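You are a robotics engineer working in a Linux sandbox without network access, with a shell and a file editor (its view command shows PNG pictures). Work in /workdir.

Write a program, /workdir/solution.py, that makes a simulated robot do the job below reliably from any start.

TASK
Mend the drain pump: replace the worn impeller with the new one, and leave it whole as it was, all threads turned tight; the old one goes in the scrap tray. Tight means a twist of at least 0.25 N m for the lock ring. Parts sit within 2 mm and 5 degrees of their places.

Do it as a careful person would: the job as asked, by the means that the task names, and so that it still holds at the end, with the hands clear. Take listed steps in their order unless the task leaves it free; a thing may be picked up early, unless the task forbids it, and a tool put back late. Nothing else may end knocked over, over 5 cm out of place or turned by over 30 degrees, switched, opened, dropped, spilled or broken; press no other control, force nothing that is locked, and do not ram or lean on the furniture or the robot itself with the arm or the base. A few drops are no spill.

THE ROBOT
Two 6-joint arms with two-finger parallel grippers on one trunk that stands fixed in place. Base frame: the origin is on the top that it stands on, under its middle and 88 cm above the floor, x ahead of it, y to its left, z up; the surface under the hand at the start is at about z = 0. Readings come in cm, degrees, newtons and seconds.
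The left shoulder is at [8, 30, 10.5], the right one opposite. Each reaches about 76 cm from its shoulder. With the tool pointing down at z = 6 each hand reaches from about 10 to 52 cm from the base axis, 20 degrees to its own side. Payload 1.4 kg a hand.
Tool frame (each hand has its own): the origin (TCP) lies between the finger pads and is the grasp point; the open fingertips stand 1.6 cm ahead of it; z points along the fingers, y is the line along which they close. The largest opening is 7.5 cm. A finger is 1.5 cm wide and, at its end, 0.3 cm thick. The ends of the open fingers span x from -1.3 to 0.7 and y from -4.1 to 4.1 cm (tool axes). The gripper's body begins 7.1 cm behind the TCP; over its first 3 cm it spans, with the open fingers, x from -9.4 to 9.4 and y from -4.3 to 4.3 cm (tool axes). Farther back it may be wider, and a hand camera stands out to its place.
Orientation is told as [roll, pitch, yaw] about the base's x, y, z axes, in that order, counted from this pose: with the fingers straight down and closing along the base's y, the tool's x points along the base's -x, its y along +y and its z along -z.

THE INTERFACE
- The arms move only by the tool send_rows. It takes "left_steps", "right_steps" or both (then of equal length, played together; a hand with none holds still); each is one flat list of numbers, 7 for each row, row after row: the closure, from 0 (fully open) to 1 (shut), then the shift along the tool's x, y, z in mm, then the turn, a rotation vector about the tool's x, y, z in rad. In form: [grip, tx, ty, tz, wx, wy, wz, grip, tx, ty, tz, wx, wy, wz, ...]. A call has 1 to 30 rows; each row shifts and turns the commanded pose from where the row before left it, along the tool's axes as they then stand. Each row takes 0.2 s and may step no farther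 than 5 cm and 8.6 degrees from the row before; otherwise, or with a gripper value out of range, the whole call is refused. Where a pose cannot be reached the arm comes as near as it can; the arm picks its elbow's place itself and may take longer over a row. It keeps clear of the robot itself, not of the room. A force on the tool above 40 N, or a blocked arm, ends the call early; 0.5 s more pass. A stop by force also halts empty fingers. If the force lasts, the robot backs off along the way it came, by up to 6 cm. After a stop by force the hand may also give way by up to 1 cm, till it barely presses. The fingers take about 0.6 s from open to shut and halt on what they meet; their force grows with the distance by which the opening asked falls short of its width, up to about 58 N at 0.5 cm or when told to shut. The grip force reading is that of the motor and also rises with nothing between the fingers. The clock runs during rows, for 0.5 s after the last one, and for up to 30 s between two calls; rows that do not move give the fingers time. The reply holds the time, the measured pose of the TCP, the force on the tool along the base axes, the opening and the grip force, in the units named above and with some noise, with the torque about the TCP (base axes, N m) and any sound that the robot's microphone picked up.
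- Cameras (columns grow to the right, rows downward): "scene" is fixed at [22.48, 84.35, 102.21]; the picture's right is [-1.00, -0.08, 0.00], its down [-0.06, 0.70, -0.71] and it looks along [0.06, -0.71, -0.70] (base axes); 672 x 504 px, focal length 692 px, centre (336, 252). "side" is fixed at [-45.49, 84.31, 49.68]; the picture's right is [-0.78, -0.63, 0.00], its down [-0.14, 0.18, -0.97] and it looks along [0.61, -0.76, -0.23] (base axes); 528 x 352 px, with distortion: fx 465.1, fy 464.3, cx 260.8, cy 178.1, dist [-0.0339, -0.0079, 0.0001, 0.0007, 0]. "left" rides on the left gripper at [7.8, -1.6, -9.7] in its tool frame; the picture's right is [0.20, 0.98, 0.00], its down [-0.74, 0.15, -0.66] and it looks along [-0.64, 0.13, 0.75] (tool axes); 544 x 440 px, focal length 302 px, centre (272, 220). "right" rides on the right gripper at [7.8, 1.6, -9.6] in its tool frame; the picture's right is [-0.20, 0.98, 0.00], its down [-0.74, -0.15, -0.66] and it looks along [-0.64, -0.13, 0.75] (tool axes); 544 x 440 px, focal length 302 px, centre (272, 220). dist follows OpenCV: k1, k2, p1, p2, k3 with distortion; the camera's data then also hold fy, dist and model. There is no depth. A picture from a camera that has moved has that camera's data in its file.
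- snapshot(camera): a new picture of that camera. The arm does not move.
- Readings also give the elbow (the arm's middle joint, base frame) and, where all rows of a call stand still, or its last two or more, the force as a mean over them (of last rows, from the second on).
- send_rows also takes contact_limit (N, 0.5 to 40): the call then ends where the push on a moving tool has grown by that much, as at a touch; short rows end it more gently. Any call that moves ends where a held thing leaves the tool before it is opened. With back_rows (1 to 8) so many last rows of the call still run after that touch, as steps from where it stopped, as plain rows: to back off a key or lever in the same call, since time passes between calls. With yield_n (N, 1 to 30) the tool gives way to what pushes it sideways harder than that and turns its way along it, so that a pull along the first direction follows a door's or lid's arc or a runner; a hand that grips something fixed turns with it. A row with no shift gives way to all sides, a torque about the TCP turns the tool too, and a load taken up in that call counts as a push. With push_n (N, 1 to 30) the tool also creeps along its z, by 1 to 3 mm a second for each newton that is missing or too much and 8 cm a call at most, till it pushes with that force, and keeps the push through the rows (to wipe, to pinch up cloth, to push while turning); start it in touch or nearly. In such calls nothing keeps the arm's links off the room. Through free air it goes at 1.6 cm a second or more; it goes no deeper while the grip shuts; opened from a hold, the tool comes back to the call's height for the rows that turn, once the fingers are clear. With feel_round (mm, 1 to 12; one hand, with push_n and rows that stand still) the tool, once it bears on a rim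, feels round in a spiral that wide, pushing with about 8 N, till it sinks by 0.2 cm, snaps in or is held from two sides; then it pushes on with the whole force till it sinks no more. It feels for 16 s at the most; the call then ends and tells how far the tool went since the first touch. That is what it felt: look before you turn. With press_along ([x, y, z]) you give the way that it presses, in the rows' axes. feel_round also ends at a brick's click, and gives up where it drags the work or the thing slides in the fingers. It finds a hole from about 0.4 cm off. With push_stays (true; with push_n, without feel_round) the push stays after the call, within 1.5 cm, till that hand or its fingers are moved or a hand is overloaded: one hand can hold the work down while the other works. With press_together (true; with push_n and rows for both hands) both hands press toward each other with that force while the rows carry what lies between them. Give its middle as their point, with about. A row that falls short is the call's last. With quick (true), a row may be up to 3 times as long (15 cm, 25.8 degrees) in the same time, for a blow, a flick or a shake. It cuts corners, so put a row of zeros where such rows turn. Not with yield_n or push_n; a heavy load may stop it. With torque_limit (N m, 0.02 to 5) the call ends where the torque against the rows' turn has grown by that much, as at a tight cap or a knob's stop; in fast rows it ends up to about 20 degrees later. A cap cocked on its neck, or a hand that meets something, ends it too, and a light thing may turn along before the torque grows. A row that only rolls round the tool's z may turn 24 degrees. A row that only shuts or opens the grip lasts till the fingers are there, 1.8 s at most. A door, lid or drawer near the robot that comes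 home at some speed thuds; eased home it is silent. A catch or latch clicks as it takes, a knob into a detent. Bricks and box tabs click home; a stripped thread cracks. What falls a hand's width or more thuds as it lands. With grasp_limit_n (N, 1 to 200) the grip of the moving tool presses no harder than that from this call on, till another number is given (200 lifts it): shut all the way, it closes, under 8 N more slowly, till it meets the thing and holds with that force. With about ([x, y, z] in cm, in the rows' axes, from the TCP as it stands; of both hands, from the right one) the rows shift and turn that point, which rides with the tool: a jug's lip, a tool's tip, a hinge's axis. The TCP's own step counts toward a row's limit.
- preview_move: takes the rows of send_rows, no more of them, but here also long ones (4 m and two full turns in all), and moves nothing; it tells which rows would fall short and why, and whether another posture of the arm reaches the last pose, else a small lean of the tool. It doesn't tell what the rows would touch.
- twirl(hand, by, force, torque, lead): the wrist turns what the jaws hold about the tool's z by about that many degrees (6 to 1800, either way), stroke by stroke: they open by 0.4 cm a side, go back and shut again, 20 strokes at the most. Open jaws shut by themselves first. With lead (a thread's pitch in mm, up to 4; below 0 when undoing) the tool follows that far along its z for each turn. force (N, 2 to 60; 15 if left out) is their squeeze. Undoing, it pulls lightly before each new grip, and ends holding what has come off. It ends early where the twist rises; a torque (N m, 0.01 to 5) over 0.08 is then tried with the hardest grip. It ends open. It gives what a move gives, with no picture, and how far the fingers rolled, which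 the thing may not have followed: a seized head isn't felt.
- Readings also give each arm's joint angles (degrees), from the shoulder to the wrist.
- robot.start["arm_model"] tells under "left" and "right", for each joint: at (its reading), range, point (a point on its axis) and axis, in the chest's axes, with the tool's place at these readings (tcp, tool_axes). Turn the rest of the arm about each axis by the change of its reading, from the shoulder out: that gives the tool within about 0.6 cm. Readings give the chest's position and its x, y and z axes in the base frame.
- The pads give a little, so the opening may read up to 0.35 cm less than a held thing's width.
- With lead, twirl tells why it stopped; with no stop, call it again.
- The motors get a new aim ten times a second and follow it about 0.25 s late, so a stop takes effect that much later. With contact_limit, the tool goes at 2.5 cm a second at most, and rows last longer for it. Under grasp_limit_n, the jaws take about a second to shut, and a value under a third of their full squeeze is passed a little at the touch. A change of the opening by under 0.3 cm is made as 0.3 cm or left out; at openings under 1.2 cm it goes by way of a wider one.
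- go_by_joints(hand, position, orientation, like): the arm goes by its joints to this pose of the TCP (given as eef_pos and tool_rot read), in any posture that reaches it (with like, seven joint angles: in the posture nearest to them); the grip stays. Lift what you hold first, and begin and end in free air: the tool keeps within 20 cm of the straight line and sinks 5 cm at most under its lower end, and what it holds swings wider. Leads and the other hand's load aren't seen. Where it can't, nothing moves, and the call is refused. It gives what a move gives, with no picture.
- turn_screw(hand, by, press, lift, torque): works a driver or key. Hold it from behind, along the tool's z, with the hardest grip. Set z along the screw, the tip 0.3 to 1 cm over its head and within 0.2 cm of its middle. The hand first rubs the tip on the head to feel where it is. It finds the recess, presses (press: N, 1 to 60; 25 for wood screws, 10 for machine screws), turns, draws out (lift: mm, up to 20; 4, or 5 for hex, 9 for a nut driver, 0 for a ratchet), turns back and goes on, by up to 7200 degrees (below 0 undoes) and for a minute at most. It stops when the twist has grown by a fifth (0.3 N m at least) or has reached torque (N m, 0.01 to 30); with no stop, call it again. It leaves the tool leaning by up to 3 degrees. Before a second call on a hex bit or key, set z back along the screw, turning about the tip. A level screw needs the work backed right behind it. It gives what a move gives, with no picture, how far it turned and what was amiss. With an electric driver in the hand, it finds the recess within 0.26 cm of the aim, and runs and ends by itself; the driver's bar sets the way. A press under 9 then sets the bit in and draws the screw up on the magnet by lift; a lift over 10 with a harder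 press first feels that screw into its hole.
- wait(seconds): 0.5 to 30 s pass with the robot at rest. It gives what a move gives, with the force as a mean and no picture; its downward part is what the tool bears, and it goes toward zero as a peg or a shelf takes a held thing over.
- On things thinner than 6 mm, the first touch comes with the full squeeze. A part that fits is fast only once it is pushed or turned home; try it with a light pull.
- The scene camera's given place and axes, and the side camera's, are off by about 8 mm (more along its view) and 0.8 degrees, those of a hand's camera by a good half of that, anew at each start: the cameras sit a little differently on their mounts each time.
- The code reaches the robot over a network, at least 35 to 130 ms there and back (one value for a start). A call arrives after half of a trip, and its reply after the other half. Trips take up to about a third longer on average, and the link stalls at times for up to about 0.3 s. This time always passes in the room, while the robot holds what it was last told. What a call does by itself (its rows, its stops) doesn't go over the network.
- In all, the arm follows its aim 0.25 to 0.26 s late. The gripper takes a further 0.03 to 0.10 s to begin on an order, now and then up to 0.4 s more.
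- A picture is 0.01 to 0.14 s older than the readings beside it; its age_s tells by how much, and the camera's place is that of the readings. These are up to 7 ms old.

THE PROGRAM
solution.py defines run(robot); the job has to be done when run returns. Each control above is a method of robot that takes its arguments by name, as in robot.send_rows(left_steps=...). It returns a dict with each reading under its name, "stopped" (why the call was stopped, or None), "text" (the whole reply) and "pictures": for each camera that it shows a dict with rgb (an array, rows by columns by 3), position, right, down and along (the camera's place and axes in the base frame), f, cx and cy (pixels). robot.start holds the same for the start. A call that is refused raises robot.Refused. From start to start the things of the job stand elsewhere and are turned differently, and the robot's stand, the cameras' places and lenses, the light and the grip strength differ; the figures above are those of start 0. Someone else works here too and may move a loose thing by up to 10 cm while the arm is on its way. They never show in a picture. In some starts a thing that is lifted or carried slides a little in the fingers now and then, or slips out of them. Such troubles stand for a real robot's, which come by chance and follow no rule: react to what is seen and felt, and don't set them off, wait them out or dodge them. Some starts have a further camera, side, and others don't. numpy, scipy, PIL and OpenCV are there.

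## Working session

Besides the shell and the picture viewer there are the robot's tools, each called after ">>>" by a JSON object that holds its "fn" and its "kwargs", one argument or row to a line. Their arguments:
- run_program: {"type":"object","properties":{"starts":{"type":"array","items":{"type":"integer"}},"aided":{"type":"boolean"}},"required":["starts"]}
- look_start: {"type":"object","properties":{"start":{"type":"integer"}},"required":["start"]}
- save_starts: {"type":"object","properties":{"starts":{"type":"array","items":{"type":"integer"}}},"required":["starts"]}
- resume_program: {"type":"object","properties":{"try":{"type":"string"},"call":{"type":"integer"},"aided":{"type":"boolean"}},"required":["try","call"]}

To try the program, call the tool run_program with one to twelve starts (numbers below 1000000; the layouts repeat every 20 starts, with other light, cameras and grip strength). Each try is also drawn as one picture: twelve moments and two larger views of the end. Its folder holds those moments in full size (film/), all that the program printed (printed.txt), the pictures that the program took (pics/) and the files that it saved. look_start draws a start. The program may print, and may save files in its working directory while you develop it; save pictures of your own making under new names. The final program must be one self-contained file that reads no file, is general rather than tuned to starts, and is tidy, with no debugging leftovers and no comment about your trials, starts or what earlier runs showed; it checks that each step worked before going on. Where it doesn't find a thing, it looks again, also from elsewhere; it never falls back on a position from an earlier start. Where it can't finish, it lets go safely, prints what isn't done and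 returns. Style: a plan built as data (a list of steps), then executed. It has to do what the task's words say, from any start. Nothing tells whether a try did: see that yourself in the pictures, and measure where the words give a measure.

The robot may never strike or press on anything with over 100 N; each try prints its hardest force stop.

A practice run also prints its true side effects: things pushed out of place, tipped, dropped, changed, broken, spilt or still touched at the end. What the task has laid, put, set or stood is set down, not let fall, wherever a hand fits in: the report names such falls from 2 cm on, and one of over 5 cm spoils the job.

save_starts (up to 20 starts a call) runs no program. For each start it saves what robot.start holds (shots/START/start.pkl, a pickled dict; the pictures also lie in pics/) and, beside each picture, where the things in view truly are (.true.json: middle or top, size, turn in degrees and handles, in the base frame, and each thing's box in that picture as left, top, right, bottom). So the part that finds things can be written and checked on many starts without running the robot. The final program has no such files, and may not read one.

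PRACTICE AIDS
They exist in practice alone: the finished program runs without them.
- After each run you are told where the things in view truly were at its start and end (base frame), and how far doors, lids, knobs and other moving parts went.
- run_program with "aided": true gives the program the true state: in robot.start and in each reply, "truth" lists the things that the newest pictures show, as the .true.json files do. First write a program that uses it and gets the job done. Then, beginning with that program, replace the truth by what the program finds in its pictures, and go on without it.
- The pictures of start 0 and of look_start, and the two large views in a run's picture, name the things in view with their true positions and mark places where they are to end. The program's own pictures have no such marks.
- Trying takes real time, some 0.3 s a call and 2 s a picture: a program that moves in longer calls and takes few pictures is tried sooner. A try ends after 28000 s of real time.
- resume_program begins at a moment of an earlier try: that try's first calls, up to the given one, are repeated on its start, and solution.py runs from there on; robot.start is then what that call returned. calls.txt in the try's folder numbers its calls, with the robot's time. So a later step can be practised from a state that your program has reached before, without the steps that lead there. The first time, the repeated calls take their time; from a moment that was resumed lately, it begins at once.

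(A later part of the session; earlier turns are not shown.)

>>> {"fn": "run_program", "kwargs": {
  "starts": [20,22,24,25,26,27,28,30,31,32,34,37],
  "aided": true
}}

```text
start 20: the program ran to its end; ended at 290 s after 185 calls; force stops 0; side effects: dp impeller is still touched; picture: runs/029_start20/film.png
truly, at the start (base frame, cm): inlet cover middle [32.0, -10.0, 13.0], turned -90.0 degrees; new impeller middle [31.5, 12.6, 2.7], turned -76.0 degrees; lock ring middle [32.0, -10.0, 11.0], turned -90.0 degrees; scrap top [39.0, -30.0, 1.3], turned -90.0 degrees; scrap tray middle [39.0, -30.0, 2.0], turned -90.0 degrees; wringer crank middle [34.5, 42.0, 14.5], turned to 0.0 degrees (shut 0.0, open 360.0); wringer top roller middle [33.0, 42.0, 19.9], turned to -0.0 degrees (shut 0.0, open 360.0); scrubbing brush middle [55.0, -40.0, 2.0], turned -165.0 degrees; drain pump middle [32.0, -10.0, 5.9], turned -90.0 degrees; pump board middle [33.0, -10.0, 1.0], turned -90.0 degrees; crank washer crank middle [25.0, -46.0, 21.9], turned to -0.0 degrees (shut 0.0, open 360.0); pump leaflet middle [60.0, -10.9, 14.3], turned -91.0 degrees; soap bar middle [58.0, -54.0, 1.7], turned -110.0 degrees; crank washer middle [25.0, -67.2, 12.0], turned 90.0 degrees
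truly, at the end (base frame, cm): coin trap middle [29.8, -34.0, 2.2], turned -135.0 degrees; inlet cover middle [24.5, 2.0, 2.7], turned -69.0 degrees; new impeller middle [32.2, -9.8, 13.7], turned -130.0 degrees; lock ring middle [26.6, -26.9, 1.9], turned -72.0 degrees; worn impeller middle [39.1, -30.1, 3.1], turned -125.0 degrees; scrap top [39.0, -30.0, 1.3], turned -90.0 degrees; drain pump middle [32.0, -10.0, 5.9], turned -90.0 degrees; pump board middle [33.0, -10.0, 1.0], turned -90.0 degrees; crank washer crank middle [25.0, -46.0, 21.9], turned to -0.0 degrees (shut 0.0, open 360.0); scrap tray middle [39.0, -30.0, 2.0], turned -90.0 degrees; pump leaflet middle [60.0, -10.9, 14.3], turned -91.0 degrees; scrubbing brush middle [55.0, -40.0, 2.0], turned -165.0 degrees; crank washer middle [25.0, -67.2, 12.0], turned 90.0 degrees; soap bar middle [58.0, -54.0, 1.7], turned -110.0 degrees
truly, parts that move: wringer crank turns from 0 (shut) to 360 (open) degrees: 0 at the start, 0 to 0 on the way, 0 at the end; wringer top roller turns from 0 (shut) to 360 (open) degrees: -0 at the start, -0 to -0 on the way, -0 at the end; crank washer crank turns from 0 (shut) to 360 (open) degrees: -0 at the start, -0 to -0 on the way, -0 at the end
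185   a pose is out of the left arm's reach
185   a pose is out of the left arm's reach
185   a pose is out of the left arm's reach
FAILED 185 Trouble("a pose is out of the left arm's reach")

start 22: the program ran to its end; ended at 584 s after 369 calls; force stops 0; side effects: none; picture: runs/029_start22/film.png
truly, at the start (base frame, cm): coin trap middle [32.0, -5.0, 11.6], turned -90.0 degrees; inlet cover middle [32.0, -5.0, 13.0], turned -90.0 degrees; new impeller middle [33.3, 7.9, 2.7], turned -94.0 degrees; lock ring middle [32.0, -5.0, 11.0], turned -90.0 degrees; scrap top [39.0, -25.0, 1.3], turned -90.0 degrees; scrap tray middle [39.0, -25.0, 2.0], turned -90.0 degrees; wringer crank middle [34.5, 47.0, 14.5], turned to 0.0 degrees (shut 0.0, open 360.0); scrubbing brush middle [55.0, -35.0, 2.0], turned -165.0 degrees; wringer top roller middle [33.0, 47.0, 19.9], turned to -0.0 degrees (shut 0.0, open 360.0); crank washer crank middle [25.0, -41.0, 21.9], turned to -0.0 degrees (shut 0.0, open 360.0); island cupboard drawer middle [46.2, 27.0, -14.3], slid to 0.0 (shut 0.0, open 42.0); drain pump middle [32.0, -5.0, 5.9], turned -90.0 degrees; pump board middle [33.0, -5.0, 1.0], turned -90.0 degrees; soap bar middle [58.0, -49.0, 1.7], turned -110.0 degrees; pump leaflet middle [57.0, -5.0, 14.3], turned -90.0 degrees; crank washer middle [25.0, -62.2, 12.0], turned 90.0 degrees
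truly, at the end (base frame, cm): coin trap middle [31.9, -5.0, 11.6], turned -92.0 degrees; inlet cover middle [31.9, -5.0, 13.0], turned -122.0 degrees; new impeller middle [32.0, -5.0, 10.3], turned -108.0 degrees; lock ring middle [32.0, -5.0, 11.0], turned -65.0 degrees; worn impeller middle [39.1, -25.2, 3.1], turned -126.0 degrees; scrap top [39.0, -25.0, 1.3], turned -90.0 degrees; crank washer crank middle [25.0, -41.0, 21.9], turned to -0.0 degrees (shut 0.0, open 360.0); wringer top roller middle [33.0, 47.0, 19.9], turned to -0.0 degrees (shut 0.0, open 360.0); wringer crank middle [34.5, 47.0, 14.5], turned to 0.0 degrees (shut 0.0, open 360.0); scrap tray middle [39.0, -25.0, 2.0], turned -90.0 degrees; drain pump middle [32.0, -5.0, 5.9], turned -90.0 degrees; pump board middle [33.0, -5.0, 1.0], turned -90.0 degrees; scrubbing brush middle [55.0, -35.0, 2.0], turned -165.0 degrees; pump leaflet middle [57.0, -5.0, 14.3], turned -90.0 degrees; crank washer middle [25.0, -62.2, 12.0], turned 90.0 degrees; island cupboard drawer middle [46.2, 27.0, -14.3], slid to 0.0 (shut 0.0, open 42.0)
truly, parts that move: wringer crank turns from 0 (shut) to 360 (open) degrees: 0 at the start, 0 to 0 on the way, 0 at the end; wringer top roller turns from 0 (shut) to 360 (open) degrees: -0 at the start, -0 to -0 on the way, -0 at the end; crank washer crank turns from 0 (shut) to 360 (open) degrees: -0 at the start, -0 to -0 on the way, -0 at the end; island cupboard drawer slides from 0 (shut) to 420 (open) mm: 0 at the start, 0 to 0 on the way, 0 at the end; crank washer paddle turns from 0 (shut) to 360 (open) degrees: -0 at the start, -0 to -0 on the way, -0 at the end
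done 369 825s

start 24: the program ran to its end; ended at 554 s after 345 calls; force stops 0; side effects: none; picture: runs/029_start24/film.png
truly, at the start (base frame, cm): coin trap middle [32.0, -5.0, 11.6], turned -90.0 degrees; inlet cover middle [32.0, -5.0, 13.0], turned -90.0 degrees; new impeller middle [28.7, 8.4, 2.7], turned -109.0 degrees; lock ring middle [32.0, -5.0, 11.0], turned -90.0 degrees; scrap top [39.0, -25.0, 1.3], turned -90.0 degrees; scrap tray middle [39.0, -25.0, 2.0], turned -90.0 degrees; wringer crank middle [34.5, 47.0, 14.5], turned to 0.0 degrees (shut 0.0, open 360.0); scrubbing brush middle [55.0, -35.0, 2.0], turned -165.0 degrees; crank washer crank middle [25.0, -41.0, 21.9], turned to -0.0 degrees (shut 0.0, open 360.0); drain pump middle [32.0, -5.0, 5.9], turned -90.0 degrees; pump board middle [33.0, -5.0, 1.0], turned -90.0 degrees; soap bar middle [58.0, -49.0, 1.7], turned -110.0 degrees; pump leaflet middle [60.2, -6.9, 14.3], turned -90.0 degrees; drawer unit top drawer middle [46.2, -47.0, -14.3], slid to 0.0 (shut 0.0, open 42.0); crank washer middle [25.0, -62.2, 12.0], turned 90.0 degrees
truly, at the end (base frame, cm): coin trap middle [32.0, -5.0, 11.6], turned -105.0 degrees; inlet cover middle [31.9, -5.0, 13.0], turned -140.0 degrees; new impeller middle [32.0, -5.0, 10.3], turned -119.0 degrees; lock ring middle [32.0, -5.0, 11.0], turned -58.0 degrees; worn impeller middle [39.0, -25.1, 3.1], turned -125.0 degrees; scrap top [39.0, -25.0, 1.3], turned -90.0 degrees; crank washer crank middle [25.0, -41.0, 21.9], turned to -0.0 degrees (shut 0.0, open 360.0); scrap tray middle [39.0, -25.0, 2.0], turned -90.0 degrees; drain pump middle [32.0, -5.0, 5.9], turned -90.0 degrees; pump board middle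 [33.0, -5.0, 1.0], turned -90.0 degrees; scrubbing brush middle [55.0, -35.0, 2.0], turned -165.0 degrees; pump leaflet middle [60.2, -6.9, 14.3], turned -90.0 degrees; crank washer middle [25.0, -62.2, 12.0], turned 90.0 degrees; soap bar middle [58.0, -49.0, 1.7], turned -110.0 degrees
truly, parts that move: wringer crank turns from 0 (shut) to 360 (open) degrees: 0 at the start, 0 to 0 on the way, 0 at the end; crank washer crank turns from 0 (shut) to 360 (open) degrees: -0 at the start, -0 to -0 on the way, -0 at the end; drawer unit top drawer slides from 0 (shut) to 420 (open) mm: 0 at the start, 0 to 0 on the way, 0 at the end; wringer top roller turns from 0 (shut) to 360 (open) degrees: -0 at the start, -0 to -0 on the way, -0 at the end
done 345 805s

start 25: the program ran to its end; ended at 618 s after 384 calls; force stops 0; side effects: none; picture: runs/029_start25/film.png
truly, at the start (base frame, cm): inlet cover middle [32.0, -5.0, 13.0], turned -90.0 degrees; new impeller middle [30.3, 15.9, 2.7], turned -171.0 degrees; lock ring middle [32.0, -5.0, 11.0], turned -90.0 degrees; scrap top [39.0, -25.0, 1.3], turned -90.0 degrees; scrap tray middle [39.0, -25.0, 2.0], turned -90.0 degrees; wringer crank middle [34.5, 47.0, 14.5], turned to 0.0 degrees (shut 0.0, open 360.0); scrubbing brush middle [55.0, -35.0, 2.0], turned -165.0 degrees; wringer top roller middle [33.0, 47.0, 19.9], turned to -0.0 degrees (shut 0.0, open 360.0); crank washer crank middle [25.0, -41.0, 21.9], turned to -0.0 degrees (shut 0.0, open 360.0); island cupboard drawer middle [46.2, 27.0, -14.3], slid to 0.0 (shut 0.0, open 42.0); drain pump middle [32.0, -5.0, 5.9], turned -90.0 degrees; pump board middle [33.0, -5.0, 1.0], turned -90.0 degrees; pump leaflet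 middle [58.5, -7.4, 14.3], turned -88.0 degrees; soap bar middle [58.0, -49.0, 1.7], turned -110.0 degrees; crank washer middle [25.0, -62.2, 12.0], turned 90.0 degrees
truly, at the end (base frame, cm): inlet cover middle [32.0, -4.9, 13.0], turned -93.0 degrees; new impeller middle [32.0, -4.9, 10.3], turned 135.0 degrees; lock ring middle [32.0, -4.9, 11.0], turned -49.0 degrees; worn impeller middle [39.1, -25.1, 3.1], turned -123.0 degrees; scrap top [39.0, -25.0, 1.3], turned -90.0 degrees; crank washer crank middle [25.0, -41.0, 21.9], turned to -0.0 degrees (shut 0.0, open 360.0); wringer top roller middle [33.0, 47.0, 19.9], turned to -0.0 degrees (shut 0.0, open 360.0); wringer crank middle [34.5, 47.0, 14.5], turned to 0.0 degrees (shut 0.0, open 360.0); scrap tray middle [39.0, -25.0, 2.0], turned -90.0 degrees; drain pump middle [32.0, -4.9, 5.9], turned -91.0 degrees; pump board middle [33.0, -5.0, 1.0], turned -90.0 degrees; scrubbing brush middle [55.0, -35.0, 2.0], turned -165.0 degrees; pump leaflet middle [58.5, -7.4, 14.3], turned -88.0 degrees; crank washer middle [25.0, -62.2, 12.0], turned 90.0 degrees; island cupboard drawer middle [46.2, 27.0, -14.3], slid to 0.0 (shut 0.0, open 42.0); soap bar middle [58.0, -49.0, 1.7], turned -110.0 degrees
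truly, parts that move: wringer crank turns from 0 (shut) to 360 (open) degrees: 0 at the start, 0 to 0 on the way, 0 at the end; wringer top roller turns from 0 (shut) to 360 (open) degrees: -0 at the start, -0 to -0 on the way, -0 at the end; crank washer crank turns from 0 (shut) to 360 (open) degrees: -0 at the start, -0 to -0 on the way, -0 at the end; island cupboard drawer slides from 0 (shut) to 420 (open) mm: 0 at the start, 0 to 0 on the way, 0 at the end
done 384 887s

start 26: the program ran to its end; ended at 543 s after 345 calls; force stops 0; side effects: none; picture: runs/029_start26/film.png
truly, at the start (base frame, cm): coin trap middle [32.0, -10.0, 11.6], turned -90.0 degrees; inlet cover middle [32.0, -10.0, 13.0], turned -90.0 degrees; new impeller middle [30.4, 4.6, 2.7], turned 30.0 degrees; lock ring middle [32.0, -10.0, 11.0], turned -90.0 degrees; scrap top [39.0, -30.0, 1.3], turned -90.0 degrees; scrap tray middle [39.0, -30.0, 2.0], turned -90.0 degrees; wringer crank middle [34.5, 42.0, 14.5], turned to 0.0 degrees (shut 0.0, open 360.0); wringer top roller middle [33.0, 42.0, 19.9], turned to -0.0 degrees (shut 0.0, open 360.0); scrubbing brush middle [55.0, -40.0, 2.0], turned -165.0 degrees; drain pump middle [32.0, -10.0, 5.9], turned -90.0 degrees; pump leaflet middle [57.7, -13.0, 14.3], turned -90.0 degrees; pump board middle [33.0, -10.0, 1.0], turned -90.0 degrees; crank washer crank middle [25.0, -46.0, 21.9], turned to -0.0 degrees (shut 0.0, open 360.0); soap bar middle [58.0, -54.0, 1.7], turned -110.0 degrees; crank washer middle [25.0, -67.2, 12.0], turned 90.0 degrees
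truly, at the end (base frame, cm): coin trap middle [32.0, -9.9, 11.6], turned -93.0 degrees; inlet cover middle [32.1, -9.9, 13.0], turned -71.0 degrees; new impeller middle [32.0, -9.9, 10.3], turned 18.0 degrees; lock ring middle [32.0, -9.9, 11.0], turned -46.0 degrees; worn impeller middle [39.0, -30.2, 3.1], turned -127.0 degrees; scrap top [39.0, -30.0, 1.3], turned -90.0 degrees; crank washer crank middle [25.0, -46.0, 21.9], turned to -0.0 degrees (shut 0.0, open 360.0); wringer top roller middle [33.0, 42.0, 19.9], turned to -0.0 degrees (shut 0.0, open 360.0); wringer crank middle [34.5, 42.0, 14.5], turned to 0.0 degrees (shut 0.0, open 360.0); scrap tray middle [39.0, -30.0, 2.0], turned -90.0 degrees; drain pump middle [32.0, -9.9, 5.9], turned -91.0 degrees; pump board middle [33.0, -10.0, 1.0], turned -90.0 degrees; scrubbing brush middle [55.0, -40.0, 2.0], turned -165.0 degrees; pump leaflet middle [57.7, -13.0, 14.3], turned -90.0 degrees; crank washer middle [25.0, -67.2, 12.0], turned 90.0 degrees; soap bar middle [58.0, -54.0, 1.7], turned -110.0 degrees
truly, parts that move: wringer crank turns from 0 (shut) to 360 (open) degrees: 0 at the start, 0 to 0 on the way, 0 at the end; wringer top roller turns from 0 (shut) to 360 (open) degrees: -0 at the start, -0 to -0 on the way, -0 at the end; crank washer crank turns from 0 (shut) to 360 (open) degrees: -0 at the start, -0 to -0 on the way, -0 at the end
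done 345 799s

start 27: the program ran to its end; ended at 581 s after 387 calls; force stops 0; side effects: none; picture: runs/029_start27/film.png
truly, at the start (base frame, cm): coin trap middle [32.0, -5.0, 11.6], turned -90.0 degrees; inlet cover middle [32.0, -5.0, 13.0], turned -90.0 degrees; new impeller middle [33.0, 18.1, 2.7], turned 30.0 degrees; lock ring middle [32.0, -5.0, 11.0], turned -90.0 degrees; scrap top [39.0, -25.0, 1.3], turned -90.0 degrees; scrap tray middle [39.0, -25.0, 2.0], turned -90.0 degrees; wringer crank middle [34.5, 47.0, 14.5], turned to 0.0 degrees (shut 0.0, open 360.0); scrubbing brush middle [55.0, -35.0, 2.0], turned -165.0 degrees; wringer top roller middle [33.0, 47.0, 19.9], turned to -0.0 degrees (shut 0.0, open 360.0); crank washer crank middle [25.0, -41.0, 21.9], turned to -0.0 degrees (shut 0.0, open 360.0); drain pump middle [32.0, -5.0, 5.9], turned -90.0 degrees; pump leaflet middle [56.9, -7.0, 14.3], turned -90.0 degrees; pump board middle [33.0, -5.0, 1.0], turned -90.0 degrees; soap bar middle [58.0, -49.0, 1.7], turned -110.0 degrees; crank washer middle [25.0, -62.2, 12.0], turned 90.0 degrees
truly, at the end (base frame, cm): coin trap middle [32.0, -4.9, 11.6], turned -125.0 degrees; inlet cover middle [32.0, -4.9, 13.0], turned -91.0 degrees; new impeller middle [32.0, -4.9, 10.3], turned -31.0 degrees; lock ring middle [32.0, -4.9, 11.0], turned -64.0 degrees; worn impeller middle [39.0, -25.3, 3.1], turned -126.0 degrees; scrap top [39.0, -25.0, 1.3], turned -90.0 degrees; crank washer crank middle [25.0, -41.0, 21.9], turned to -0.0 degrees (shut 0.0, open 360.0); wringer top roller middle [33.0, 47.0, 19.9], turned to -0.0 degrees (shut 0.0, open 360.0); wringer crank middle [34.5, 47.0, 14.5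], turned to 0.0 degrees (shut 0.0, open 360.0); scrap tray middle [39.0, -25.0, 2.0], turned -90.0 degrees; drain pump middle [32.0, -4.9, 5.9], turned -91.0 degrees; pump board middle [33.0, -5.0, 1.0], turned -90.0 degrees; scrubbing brush middle [55.0, -35.0, 2.0], turned -165.0 degrees; pump leaflet middle [56.9, -7.0, 14.3], turned -90.0 degrees; crank washer middle [25.0, -62.2, 12.0], turned 90.0 degrees; soap bar middle [58.0, -49.0, 1.7], turned -110.0 degrees
truly, parts that move: wringer crank turns from 0 (shut) to 360 (open) degrees: 0 at the start, 0 to 0 on the way, 0 at the end; wringer top roller turns from 0 (shut) to 360 (open) degrees: -0 at the start, -0 to -0 on the way, -0 at the end; crank washer crank turns from 0 (shut) to 360 (open) degrees: -0 at the start, -0 to -0 on the way, -0 at the end
202   the coin trap is not where it was
263   the inlet cover does not go home
done 387 839s

start 28: the program ran to its end; ended at 560 s after 366 calls; force stops 0; side effects: none; picture: runs/029_start28/film.png
truly, at the start (base frame, cm): inlet cover middle [27.0, -5.0, 13.0], turned -90.0 degrees; new impeller middle [29.1, 16.5, 2.7], turned -153.0 degrees; lock ring middle [27.0, -5.0, 11.0], turned -90.0 degrees; scrap top [34.0, -25.0, 1.3], turned -90.0 degrees; scrap tray middle [34.0, -25.0, 2.0], turned -90.0 degrees; scrubbing brush middle [50.0, -35.0, 2.0], turned -165.0 degrees; wringer crank middle [29.5, 47.0, 14.5], turned to 0.0 degrees (shut 0.0, open 360.0); wringer top roller middle [28.0, 47.0, 19.9], turned to -0.0 degrees (shut 0.0, open 360.0); crank washer crank middle [20.0, -41.0, 21.9], turned to -0.0 degrees (shut 0.0, open 360.0); soap bar middle [53.0, -49.0, 1.7], turned -110.0 degrees; pump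 leaflet middle [52.7, -6.0, 14.3], turned -89.0 degrees; drain pump middle [27.0, -5.0, 5.9], turned -90.0 degrees; pump board middle [28.0, -5.0, 1.0], turned -90.0 degrees; crank washer middle [20.0, -62.2, 12.0], turned 90.0 degrees
truly, at the end (base frame, cm): coin trap middle [26.9, -4.9, 11.6], turned -91.0 degrees; inlet cover middle [27.0, -5.0, 13.0], turned -92.0 degrees; new impeller middle [27.0, -5.0, 10.3], turned 146.0 degrees; lock ring middle [27.0, -5.0, 11.0], turned -61.0 degrees; worn impeller middle [34.1, -25.2, 3.1], turned -130.0 degrees; scrap top [34.0, -25.0, 1.3], turned -90.0 degrees; crank washer crank middle [20.0, -41.0, 21.9], turned to -0.0 degrees (shut 0.0, open 360.0); wringer top roller middle [28.0, 47.0, 19.9], turned to -0.0 degrees (shut 0.0, open 360.0); wringer crank middle [29.5, 47.0, 14.5], turned to 0.0 degrees (shut 0.0, open 360.0); scrap tray middle [34.0, -25.0, 2.0], turned -90.0 degrees; drain pump middle [27.0, -5.0, 5.9], turned -91.0 degrees; pump board middle [28.0, -5.0, 1.0], turned -90.0 degrees; scrubbing brush middle [50.0, -35.0, 2.0], turned -165.0 degrees; pump leaflet middle [52.7, -6.0, 14.3], turned -89.0 degrees; crank washer middle [20.0, -62.2, 12.0], turned 90.0 degrees; soap bar middle [53.0, -49.0, 1.7], turned -110.0 degrees
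truly, parts that move: wringer crank turns from 0 (shut) to 360 (open) degrees: 0 at the start, 0 to 0 on the way, 0 at the end; wringer top roller turns from 0 (shut) to 360 (open) degrees: -0 at the start, -0 to -0 on the way, -0 at the end; crank washer crank turns from 0 (shut) to 360 (open) degrees: -0 at the start, -0 to -0 on the way, -0 at the end
done 366 785s

start 30: the program ran to its end; ended at 573 s after 370 calls; force stops 0; side effects: none; picture: runs/029_start30/film.png
truly, at the start (base frame, cm): coin trap middle [32.0, -5.0, 11.6], turned -90.0 degrees; inlet cover middle [32.0, -5.0, 13.0], turned -90.0 degrees; new impeller middle [28.5, 7.7, 2.7], turned 100.0 degrees; lock ring middle [32.0, -5.0, 11.0], turned -90.0 degrees; scrap top [39.0, -25.0, 1.3], turned -90.0 degrees; scrap tray middle [39.0, -25.0, 2.0], turned -90.0 degrees; wringer crank middle [34.5, 47.0, 14.5], turned to 0.0 degrees (shut 0.0, open 360.0); scrubbing brush middle [55.0, -35.0, 2.0], turned -165.0 degrees; wringer top roller middle [33.0, 47.0, 19.9], turned to -0.0 degrees (shut 0.0, open 360.0); crank washer crank middle [25.0, -41.0, 21.9], turned to -0.0 degrees (shut 0.0, open 360.0); drain pump middle [32.0, -5.0, 5.9], turned -90.0 degrees; pump board middle [33.0, -5.0, 1.0], turned -90.0 degrees; soap bar middle [58.0, -49.0, 1.7], turned -110.0 degrees; pump leaflet middle [59.5, -6.1, 14.3], turned -91.0 degrees; crank washer middle [25.0, -62.2, 12.0], turned 90.0 degrees; crank washer paddle middle [25.0, -63.0, 5.2], turned to -0.0 degrees (shut 0.0, open 360.0)
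truly, at the end (base frame, cm): coin trap middle [31.9, -5.0, 11.6], turned -99.0 degrees; inlet cover middle [31.9, -5.0, 13.0], turned -111.0 degrees; new impeller middle [32.0, -5.0, 10.3], turned 120.0 degrees; lock ring middle [32.0, -5.0, 11.0], turned -69.0 degrees; worn impeller middle [39.3, -25.4, 3.1], turned -125.0 degrees; scrap top [39.0, -25.0, 1.3], turned -90.0 degrees; crank washer crank middle [25.0, -41.0, 21.9], turned to -0.0 degrees (shut 0.0, open 360.0); wringer top roller middle [33.0, 47.0, 19.9], turned to -0.0 degrees (shut 0.0, open 360.0); wringer crank middle [34.5, 47.0, 14.5], turned to 0.0 degrees (shut 0.0, open 360.0); scrap tray middle [39.0, -25.0, 2.0], turned -90.0 degrees; drain pump middle [32.0, -5.0, 5.9], turned -91.0 degrees; pump board middle [33.0, -5.0, 1.0], turned -90.0 degrees; scrubbing brush middle [55.0, -35.0, 2.0], turned -165.0 degrees; crank washer middle [25.0, -62.2, 12.0], turned 90.0 degrees; pump leaflet middle [59.5, -6.1, 14.3], turned -91.0 degrees; crank washer paddle middle [25.0, -63.0, 5.2], turned to -0.0 degrees (shut 0.0, open 360.0)
truly, parts that move: wringer crank turns from 0 (shut) to 360 (open) degrees: 0 at the start, 0 to 0 on the way, 0 at the end; wringer top roller turns from 0 (shut) to 360 (open) degrees: -0 at the start, -0 to -0 on the way, -0 at the end; crank washer crank turns from 0 (shut) to 360 (open) degrees: -0 at the start, -0 to -0 on the way, -0 at the end; crank washer paddle turns from 0 (shut) to 360 (open) degrees: -0 at the start, -0 to -0 on the way, -0 at the end
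done 370 816s

start 31: the program ran to its end; ended at 372 s after 256 calls; force stops 0; side effects: none; picture: runs/029_start31/film.png
truly, at the start (base frame, cm): coin trap middle [27.0, -5.0, 11.6], turned -90.0 degrees; inlet cover middle [27.0, -5.0, 13.0], turned -90.0 degrees; new impeller middle [27.9, 18.8, 2.7], turned -156.0 degrees; lock ring middle [27.0, -5.0, 11.0], turned -90.0 degrees; scrap top [34.0, -25.0, 1.3], turned -90.0 degrees; scrap tray middle [34.0, -25.0, 2.0], turned -90.0 degrees; scrubbing brush middle [50.0, -35.0, 2.0], turned -165.0 degrees; wringer crank middle [29.5, 47.0, 14.5], turned to 0.0 degrees (shut 0.0, open 360.0); wringer top roller middle [28.0, 47.0, 19.9], turned to -0.0 degrees (shut 0.0, open 360.0); crank washer crank middle [20.0, -41.0, 21.9], turned to -0.0 degrees (shut 0.0, open 360.0); pump leaflet middle [54.2, -7.8, 14.3], turned -89.0 degrees; soap bar middle [53.0, -49.0, 1.7], turned -110.0 degrees; drain pump middle [27.0, -5.0, 5.9], turned -90.0 degrees; pump board middle [28.0, -5.0, 1.0], turned -90.0 degrees; crank washer middle [20.0, -62.2, 12.0], turned 90.0 degrees; crank washer paddle middle [20.0, -63.0, 5.2], turned to -0.0 degrees (shut 0.0, open 360.0)
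truly, at the end (base frame, cm): coin trap middle [27.0, -5.0, 11.6], turned -89.0 degrees; inlet cover middle [26.9, -5.1, 13.0], turned -89.0 degrees; new impeller middle [27.0, -5.0, 10.3], turned 139.0 degrees; lock ring middle [21.3, -20.2, 1.9], turned -21.0 degrees; worn impeller middle [34.1, -25.2, 3.1], turned -130.0 degrees; scrap top [34.0, -25.0, 1.3], turned -90.0 degrees; drain pump middle [27.0, -5.0, 5.9], turned -90.0 degrees; pump board middle [28.0, -5.0, 1.0], turned -90.0 degrees; wringer top roller middle [28.0, 47.0, 19.9], turned to -0.0 degrees (shut 0.0, open 360.0); wringer crank middle [29.5, 47.0, 14.5], turned to 0.0 degrees (shut 0.0, open 360.0); scrap tray middle [34.0, -25.0, 2.0], turned -90.0 degrees; pump leaflet middle [54.2, -7.8, 14.3], turned -89.0 degrees; crank washer crank middle [20.0, -41.0, 21.9], turned to -0.0 degrees (shut 0.0, open 360.0); scrubbing brush middle [50.0, -35.0, 2.0], turned -165.0 degrees
truly, parts that move: wringer crank turns from 0 (shut) to 360 (open) degrees: 0 at the start, 0 to 0 on the way, 0 at the end; wringer top roller turns from 0 (shut) to 360 (open) degrees: -0 at the start, -0 to -0 on the way, -0 at the end; crank washer crank turns from 0 (shut) to 360 (open) degrees: -0 at the start, -0 to -0 on the way, -0 at the end; crank washer paddle turns from 0 (shut) to 360 (open) degrees: -0 at the start, -0 to -0 on the way, -0 at the end
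200   the coin trap is not where it was
256   no hand gets at the lock ring
256   no hand gets at the lock ring
256   no hand gets at the lock ring
FAILED 256 Trouble('no hand gets at the lock ring')

start 32: the program ran to its end; ended at 600 s after 378 calls; force stops 0; side effects: none; picture: runs/029_start32/film.png
truly, at the start (base frame, cm): coin trap middle [32.0, -5.0, 11.6], turned -90.0 degrees; inlet cover middle [32.0, -5.0, 13.0], turned -90.0 degrees; new impeller middle [32.2, 9.6, 2.7], turned -112.0 degrees; lock ring middle [32.0, -5.0, 11.0], turned -90.0 degrees; scrap top [39.0, -25.0, 1.3], turned -90.0 degrees; scrap tray middle [39.0, -25.0, 2.0], turned -90.0 degrees; wringer crank middle [34.5, 47.0, 14.5], turned to 0.0 degrees (shut 0.0, open 360.0); scrubbing brush middle [55.0, -35.0, 2.0], turned -165.0 degrees; wringer top roller middle [33.0, 47.0, 19.9], turned to -0.0 degrees (shut 0.0, open 360.0); crank washer crank middle [25.0, -41.0, 21.9], turned to -0.0 degrees (shut 0.0, open 360.0); drain pump middle [32.0, -5.0, 5.9], turned -90.0 degrees; pump board middle [33.0, -5.0, 1.0], turned -90.0 degrees; soap bar middle [58.0, -49.0, 1.7], turned -110.0 degrees; pump leaflet middle [60.1, -5.9, 14.3], turned -89.0 degrees; drawer unit top drawer middle [46.2, -47.0, -14.3], slid to 0.0 (shut 0.0, open 42.0); crank washer middle [25.0, -62.2, 12.0], turned 90.0 degrees
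truly, at the end (base frame, cm): coin trap middle [31.9, -5.0, 11.6], turned -92.0 degrees; inlet cover middle [32.0, -4.9, 13.0], turned -113.0 degrees; new impeller middle [31.9, -4.9, 10.3], turned -128.0 degrees; lock ring middle [31.9, -4.9, 11.0], turned -96.0 degrees; worn impeller middle [39.2, -25.3, 3.1], turned -124.0 degrees; scrap top [39.0, -25.0, 1.3], turned -90.0 degrees; crank washer crank middle [25.0, -41.0, 21.9], turned to -0.0 degrees (shut 0.0, open 360.0); wringer top roller middle [33.0, 47.0, 19.9], turned to -0.0 degrees (shut 0.0, open 360.0); wringer crank middle [34.5, 47.0, 14.5], turned to 0.0 degrees (shut 0.0, open 360.0); scrap tray middle [39.0, -25.0, 2.0], turned -90.0 degrees; drain pump middle [31.9, -4.9, 5.9], turned -90.0 degrees; pump board middle [33.0, -5.0, 1.0], turned -90.0 degrees; scrubbing brush middle [55.0, -35.0, 2.0], turned -165.0 degrees; crank washer middle [25.0, -62.2, 12.0], turned 90.0 degrees; pump leaflet middle [60.1, -5.9, 14.3], turned -89.0 degrees
truly, parts that move: wringer crank turns from 0 (shut) to 360 (open) degrees: 0 at the start, 0 to 0 on the way, 0 at the end; wringer top roller turns from 0 (shut) to 360 (open) degrees: -0 at the start, -0 to -0 on the way, -0 at the end; crank washer crank turns from 0 (shut) to 360 (open) degrees: -0 at the start, -0 to -0 on the way, -0 at the end; drawer unit top drawer slides from 0 (shut) to 420 (open) mm: 0 at the start, 0 to 0 on the way, 0 at the end
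done 378 888s

start 34: the program ran to its end; ended at 571 s after 363 calls; force stops 0; side effects: none; picture: runs/029_start34/film.png
truly, at the start (base frame, cm): inlet cover middle [32.0, -5.0, 13.0], turned -90.0 degrees; new impeller middle [33.1, 19.3, 2.7], turned -179.0 degrees; lock ring middle [32.0, -5.0, 11.0], turned -90.0 degrees; scrap top [39.0, -25.0, 1.3], turned -90.0 degrees; scrap tray middle [39.0, -25.0, 2.0], turned -90.0 degrees; wringer crank middle [34.5, 47.0, 14.5], turned to 0.0 degrees (shut 0.0, open 360.0); scrubbing brush middle [55.0, -35.0, 2.0], turned -165.0 degrees; wringer top roller middle [33.0, 47.0, 19.9], turned to -0.0 degrees (shut 0.0, open 360.0); island cupboard drawer middle [46.2, 27.0, -14.3], slid to 0.0 (shut 0.0, open 42.0); drain pump middle [32.0, -5.0, 5.9], turned -90.0 degrees; pump board middle [33.0, -5.0, 1.0], turned -90.0 degrees; soap bar middle [58.0, -49.0, 1.7], turned -110.0 degrees; pump leaflet middle [57.0, -5.0, 14.3], turned -90.0 degrees; crank washer middle [25.0, -62.2, 12.0], turned 90.0 degrees
truly, at the end (base frame, cm): inlet cover middle [32.1, -4.9, 13.0], turned -93.0 degrees; new impeller middle [32.0, -4.9, 10.3], turned 112.0 degrees; lock ring middle [32.0, -4.9, 11.0], turned -58.0 degrees; worn impeller middle [39.0, -25.3, 3.1], turned -124.0 degrees; scrap top [39.0, -25.0, 1.3], turned -90.0 degrees; crank washer crank middle [25.0, -41.0, 21.9], turned to -0.0 degrees (shut 0.0, open 360.0); wringer top roller middle [33.0, 47.0, 19.9], turned to -0.0 degrees (shut 0.0, open 360.0); wringer crank middle [34.5, 47.0, 14.5], turned to 0.0 degrees (shut 0.0, open 360.0); scrap tray middle [39.0, -25.0, 2.0], turned -90.0 degrees; drain pump middle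 [32.0, -4.9, 5.9], turned -91.0 degrees; pump board middle [33.0, -5.0, 1.0], turned -90.0 degrees; scrubbing brush middle [55.0, -35.0, 2.0], turned -165.0 degrees; pump leaflet middle [57.0, -5.0, 14.3], turned -90.0 degrees; crank washer middle [25.0, -62.2, 12.0], turned 90.0 degrees; island cupboard drawer middle [46.2, 27.0, -14.3], slid to 0.0 (shut 0.0, open 42.0); soap bar middle [58.0, -49.0, 1.7], turned -110.0 degrees
truly, parts that move: wringer crank turns from 0 (shut) to 360 (open) degrees: 0 at the start, 0 to 0 on the way, 0 at the end; wringer top roller turns from 0 (shut) to 360 (open) degrees: -0 at the start, -0 to -0 on the way, -0 at the end; island cupboard drawer slides from 0 (shut) to 420 (open) mm: 0 at the start, 0 to 0 on the way, 0 at the end; crank washer crank turns from 0 (shut) to 360 (open) degrees: -0 at the start, -0 to -0 on the way, -0 at the end
168   the new impeller is not where it was
done 363 832s

start 37: the program ran to its end; ended at 572 s after 358 calls; force stops 0; side effects: none; picture: runs/029_start37/film.png
truly, at the start (base frame, cm): coin trap middle [32.0, -5.0, 11.6], turned -90.0 degrees; inlet cover middle [32.0, -5.0, 13.0], turned -90.0 degrees; new impeller middle [30.8, 16.3, 2.7], turned -110.0 degrees; lock ring middle [32.0, -5.0, 11.0], turned -90.0 degrees; scrap top [39.0, -25.0, 1.3], turned -90.0 degrees; scrap tray middle [39.0, -25.0, 2.0], turned -90.0 degrees; wringer crank middle [34.5, 47.0, 14.5], turned to 0.0 degrees (shut 0.0, open 360.0); scrubbing brush middle [55.0, -35.0, 2.0], turned -165.0 degrees; wringer top roller middle [33.0, 47.0, 19.9], turned to -0.0 degrees (shut 0.0, open 360.0); crank washer crank middle [25.0, -41.0, 21.9], turned to -0.0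 degrees (shut 0.0, open 360.0); drain pump middle [32.0, -5.0, 5.9], turned -90.0 degrees; pump board middle [33.0, -5.0, 1.0], turned -90.0 degrees; pump leaflet middle [58.3, -7.8, 14.3], turned -92.0 degrees; soap bar middle [58.0, -49.0, 1.7], turned -110.0 degrees; crank washer middle [25.0, -62.2, 12.0], turned 90.0 degrees
truly, at the end (base frame, cm): coin trap middle [32.0, -5.0, 11.6], turned -92.0 degrees; inlet cover middle [32.0, -4.9, 13.0], turned -91.0 degrees; new impeller middle [32.0, -4.9, 10.3], turned -163.0 degrees; lock ring middle [32.0, -4.9, 11.0], turned -62.0 degrees; worn impeller middle [39.0, -25.3, 3.1], turned -125.0 degrees; scrap top [39.0, -25.0, 1.3], turned -90.0 degrees; crank washer crank middle [25.0, -41.0, 21.9], turned to -0.0 degrees (shut 0.0, open 360.0); wringer top roller middle [33.0, 47.0, 19.9], turned to -0.0 degrees (shut 0.0, open 360.0); wringer crank middle [34.5, 47.0, 14.5], turned to 0.0 degrees (shut 0.0, open 360.0); scrap tray middle [39.0, -25.0, 2.0], turned -90.0 degrees; drain pump middle [32.0, -4.9, 5.9], turned -91.0 degrees; pump board middle [33.0, -5.0, 1.0], turned -90.0 degrees; scrubbing brush middle [55.0, -35.0, 2.0], turned -165.0 degrees; pump leaflet middle [58.3, -7.8, 14.3], turned -92.0 degrees; crank washer middle [25.0, -62.2, 12.0], turned 90.0 degrees
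truly, parts that move: wringer crank turns from 0 (shut) to 360 (open) degrees: 0 at the start, 0 to 0 on the way, 0 at the end; wringer top roller turns from 0 (shut) to 360 (open) degrees: -0 at the start, -0 to -0 on the way, -0 at the end; crank washer crank turns from 0 (shut) to 360 (open) degrees: -0 at the start, -0 to -0 on the way, -0 at the end
done 358 794s
```

```bash
cd /workdir && wc -l core.py dev.py && cat devcfg.json && ls runs
```

```text
 1075 core.py
   83 dev.py
 1158 total
{}
002_start2
003_start2
004_start2
005_start2
006_start2
007_start2
008_start2
009_start2
010_start0
010_start1
010_start11
010_start12
010_start14
010_start16
010_start3
010_start5
010_start6
010_start7
010_start8
010_start9
011_start0
011_start3
012_start3
013_start3
013_start9
014_start3
014_start9
015_start3
016_start3
017_start3
018_start3
019_start3
020_start3
020_start8
021_start3
022_start3
023_start3
024_start3
025_start3
026_start0
026_start1
026_start14
026_start5
026_start8
026_start9
027_start1
028_start1
029_start20
029_start22
029_start24
029_start25
029_start26
029_start27
029_start28
029_start30
029_start31
029_start32
029_start34
029_start37
```

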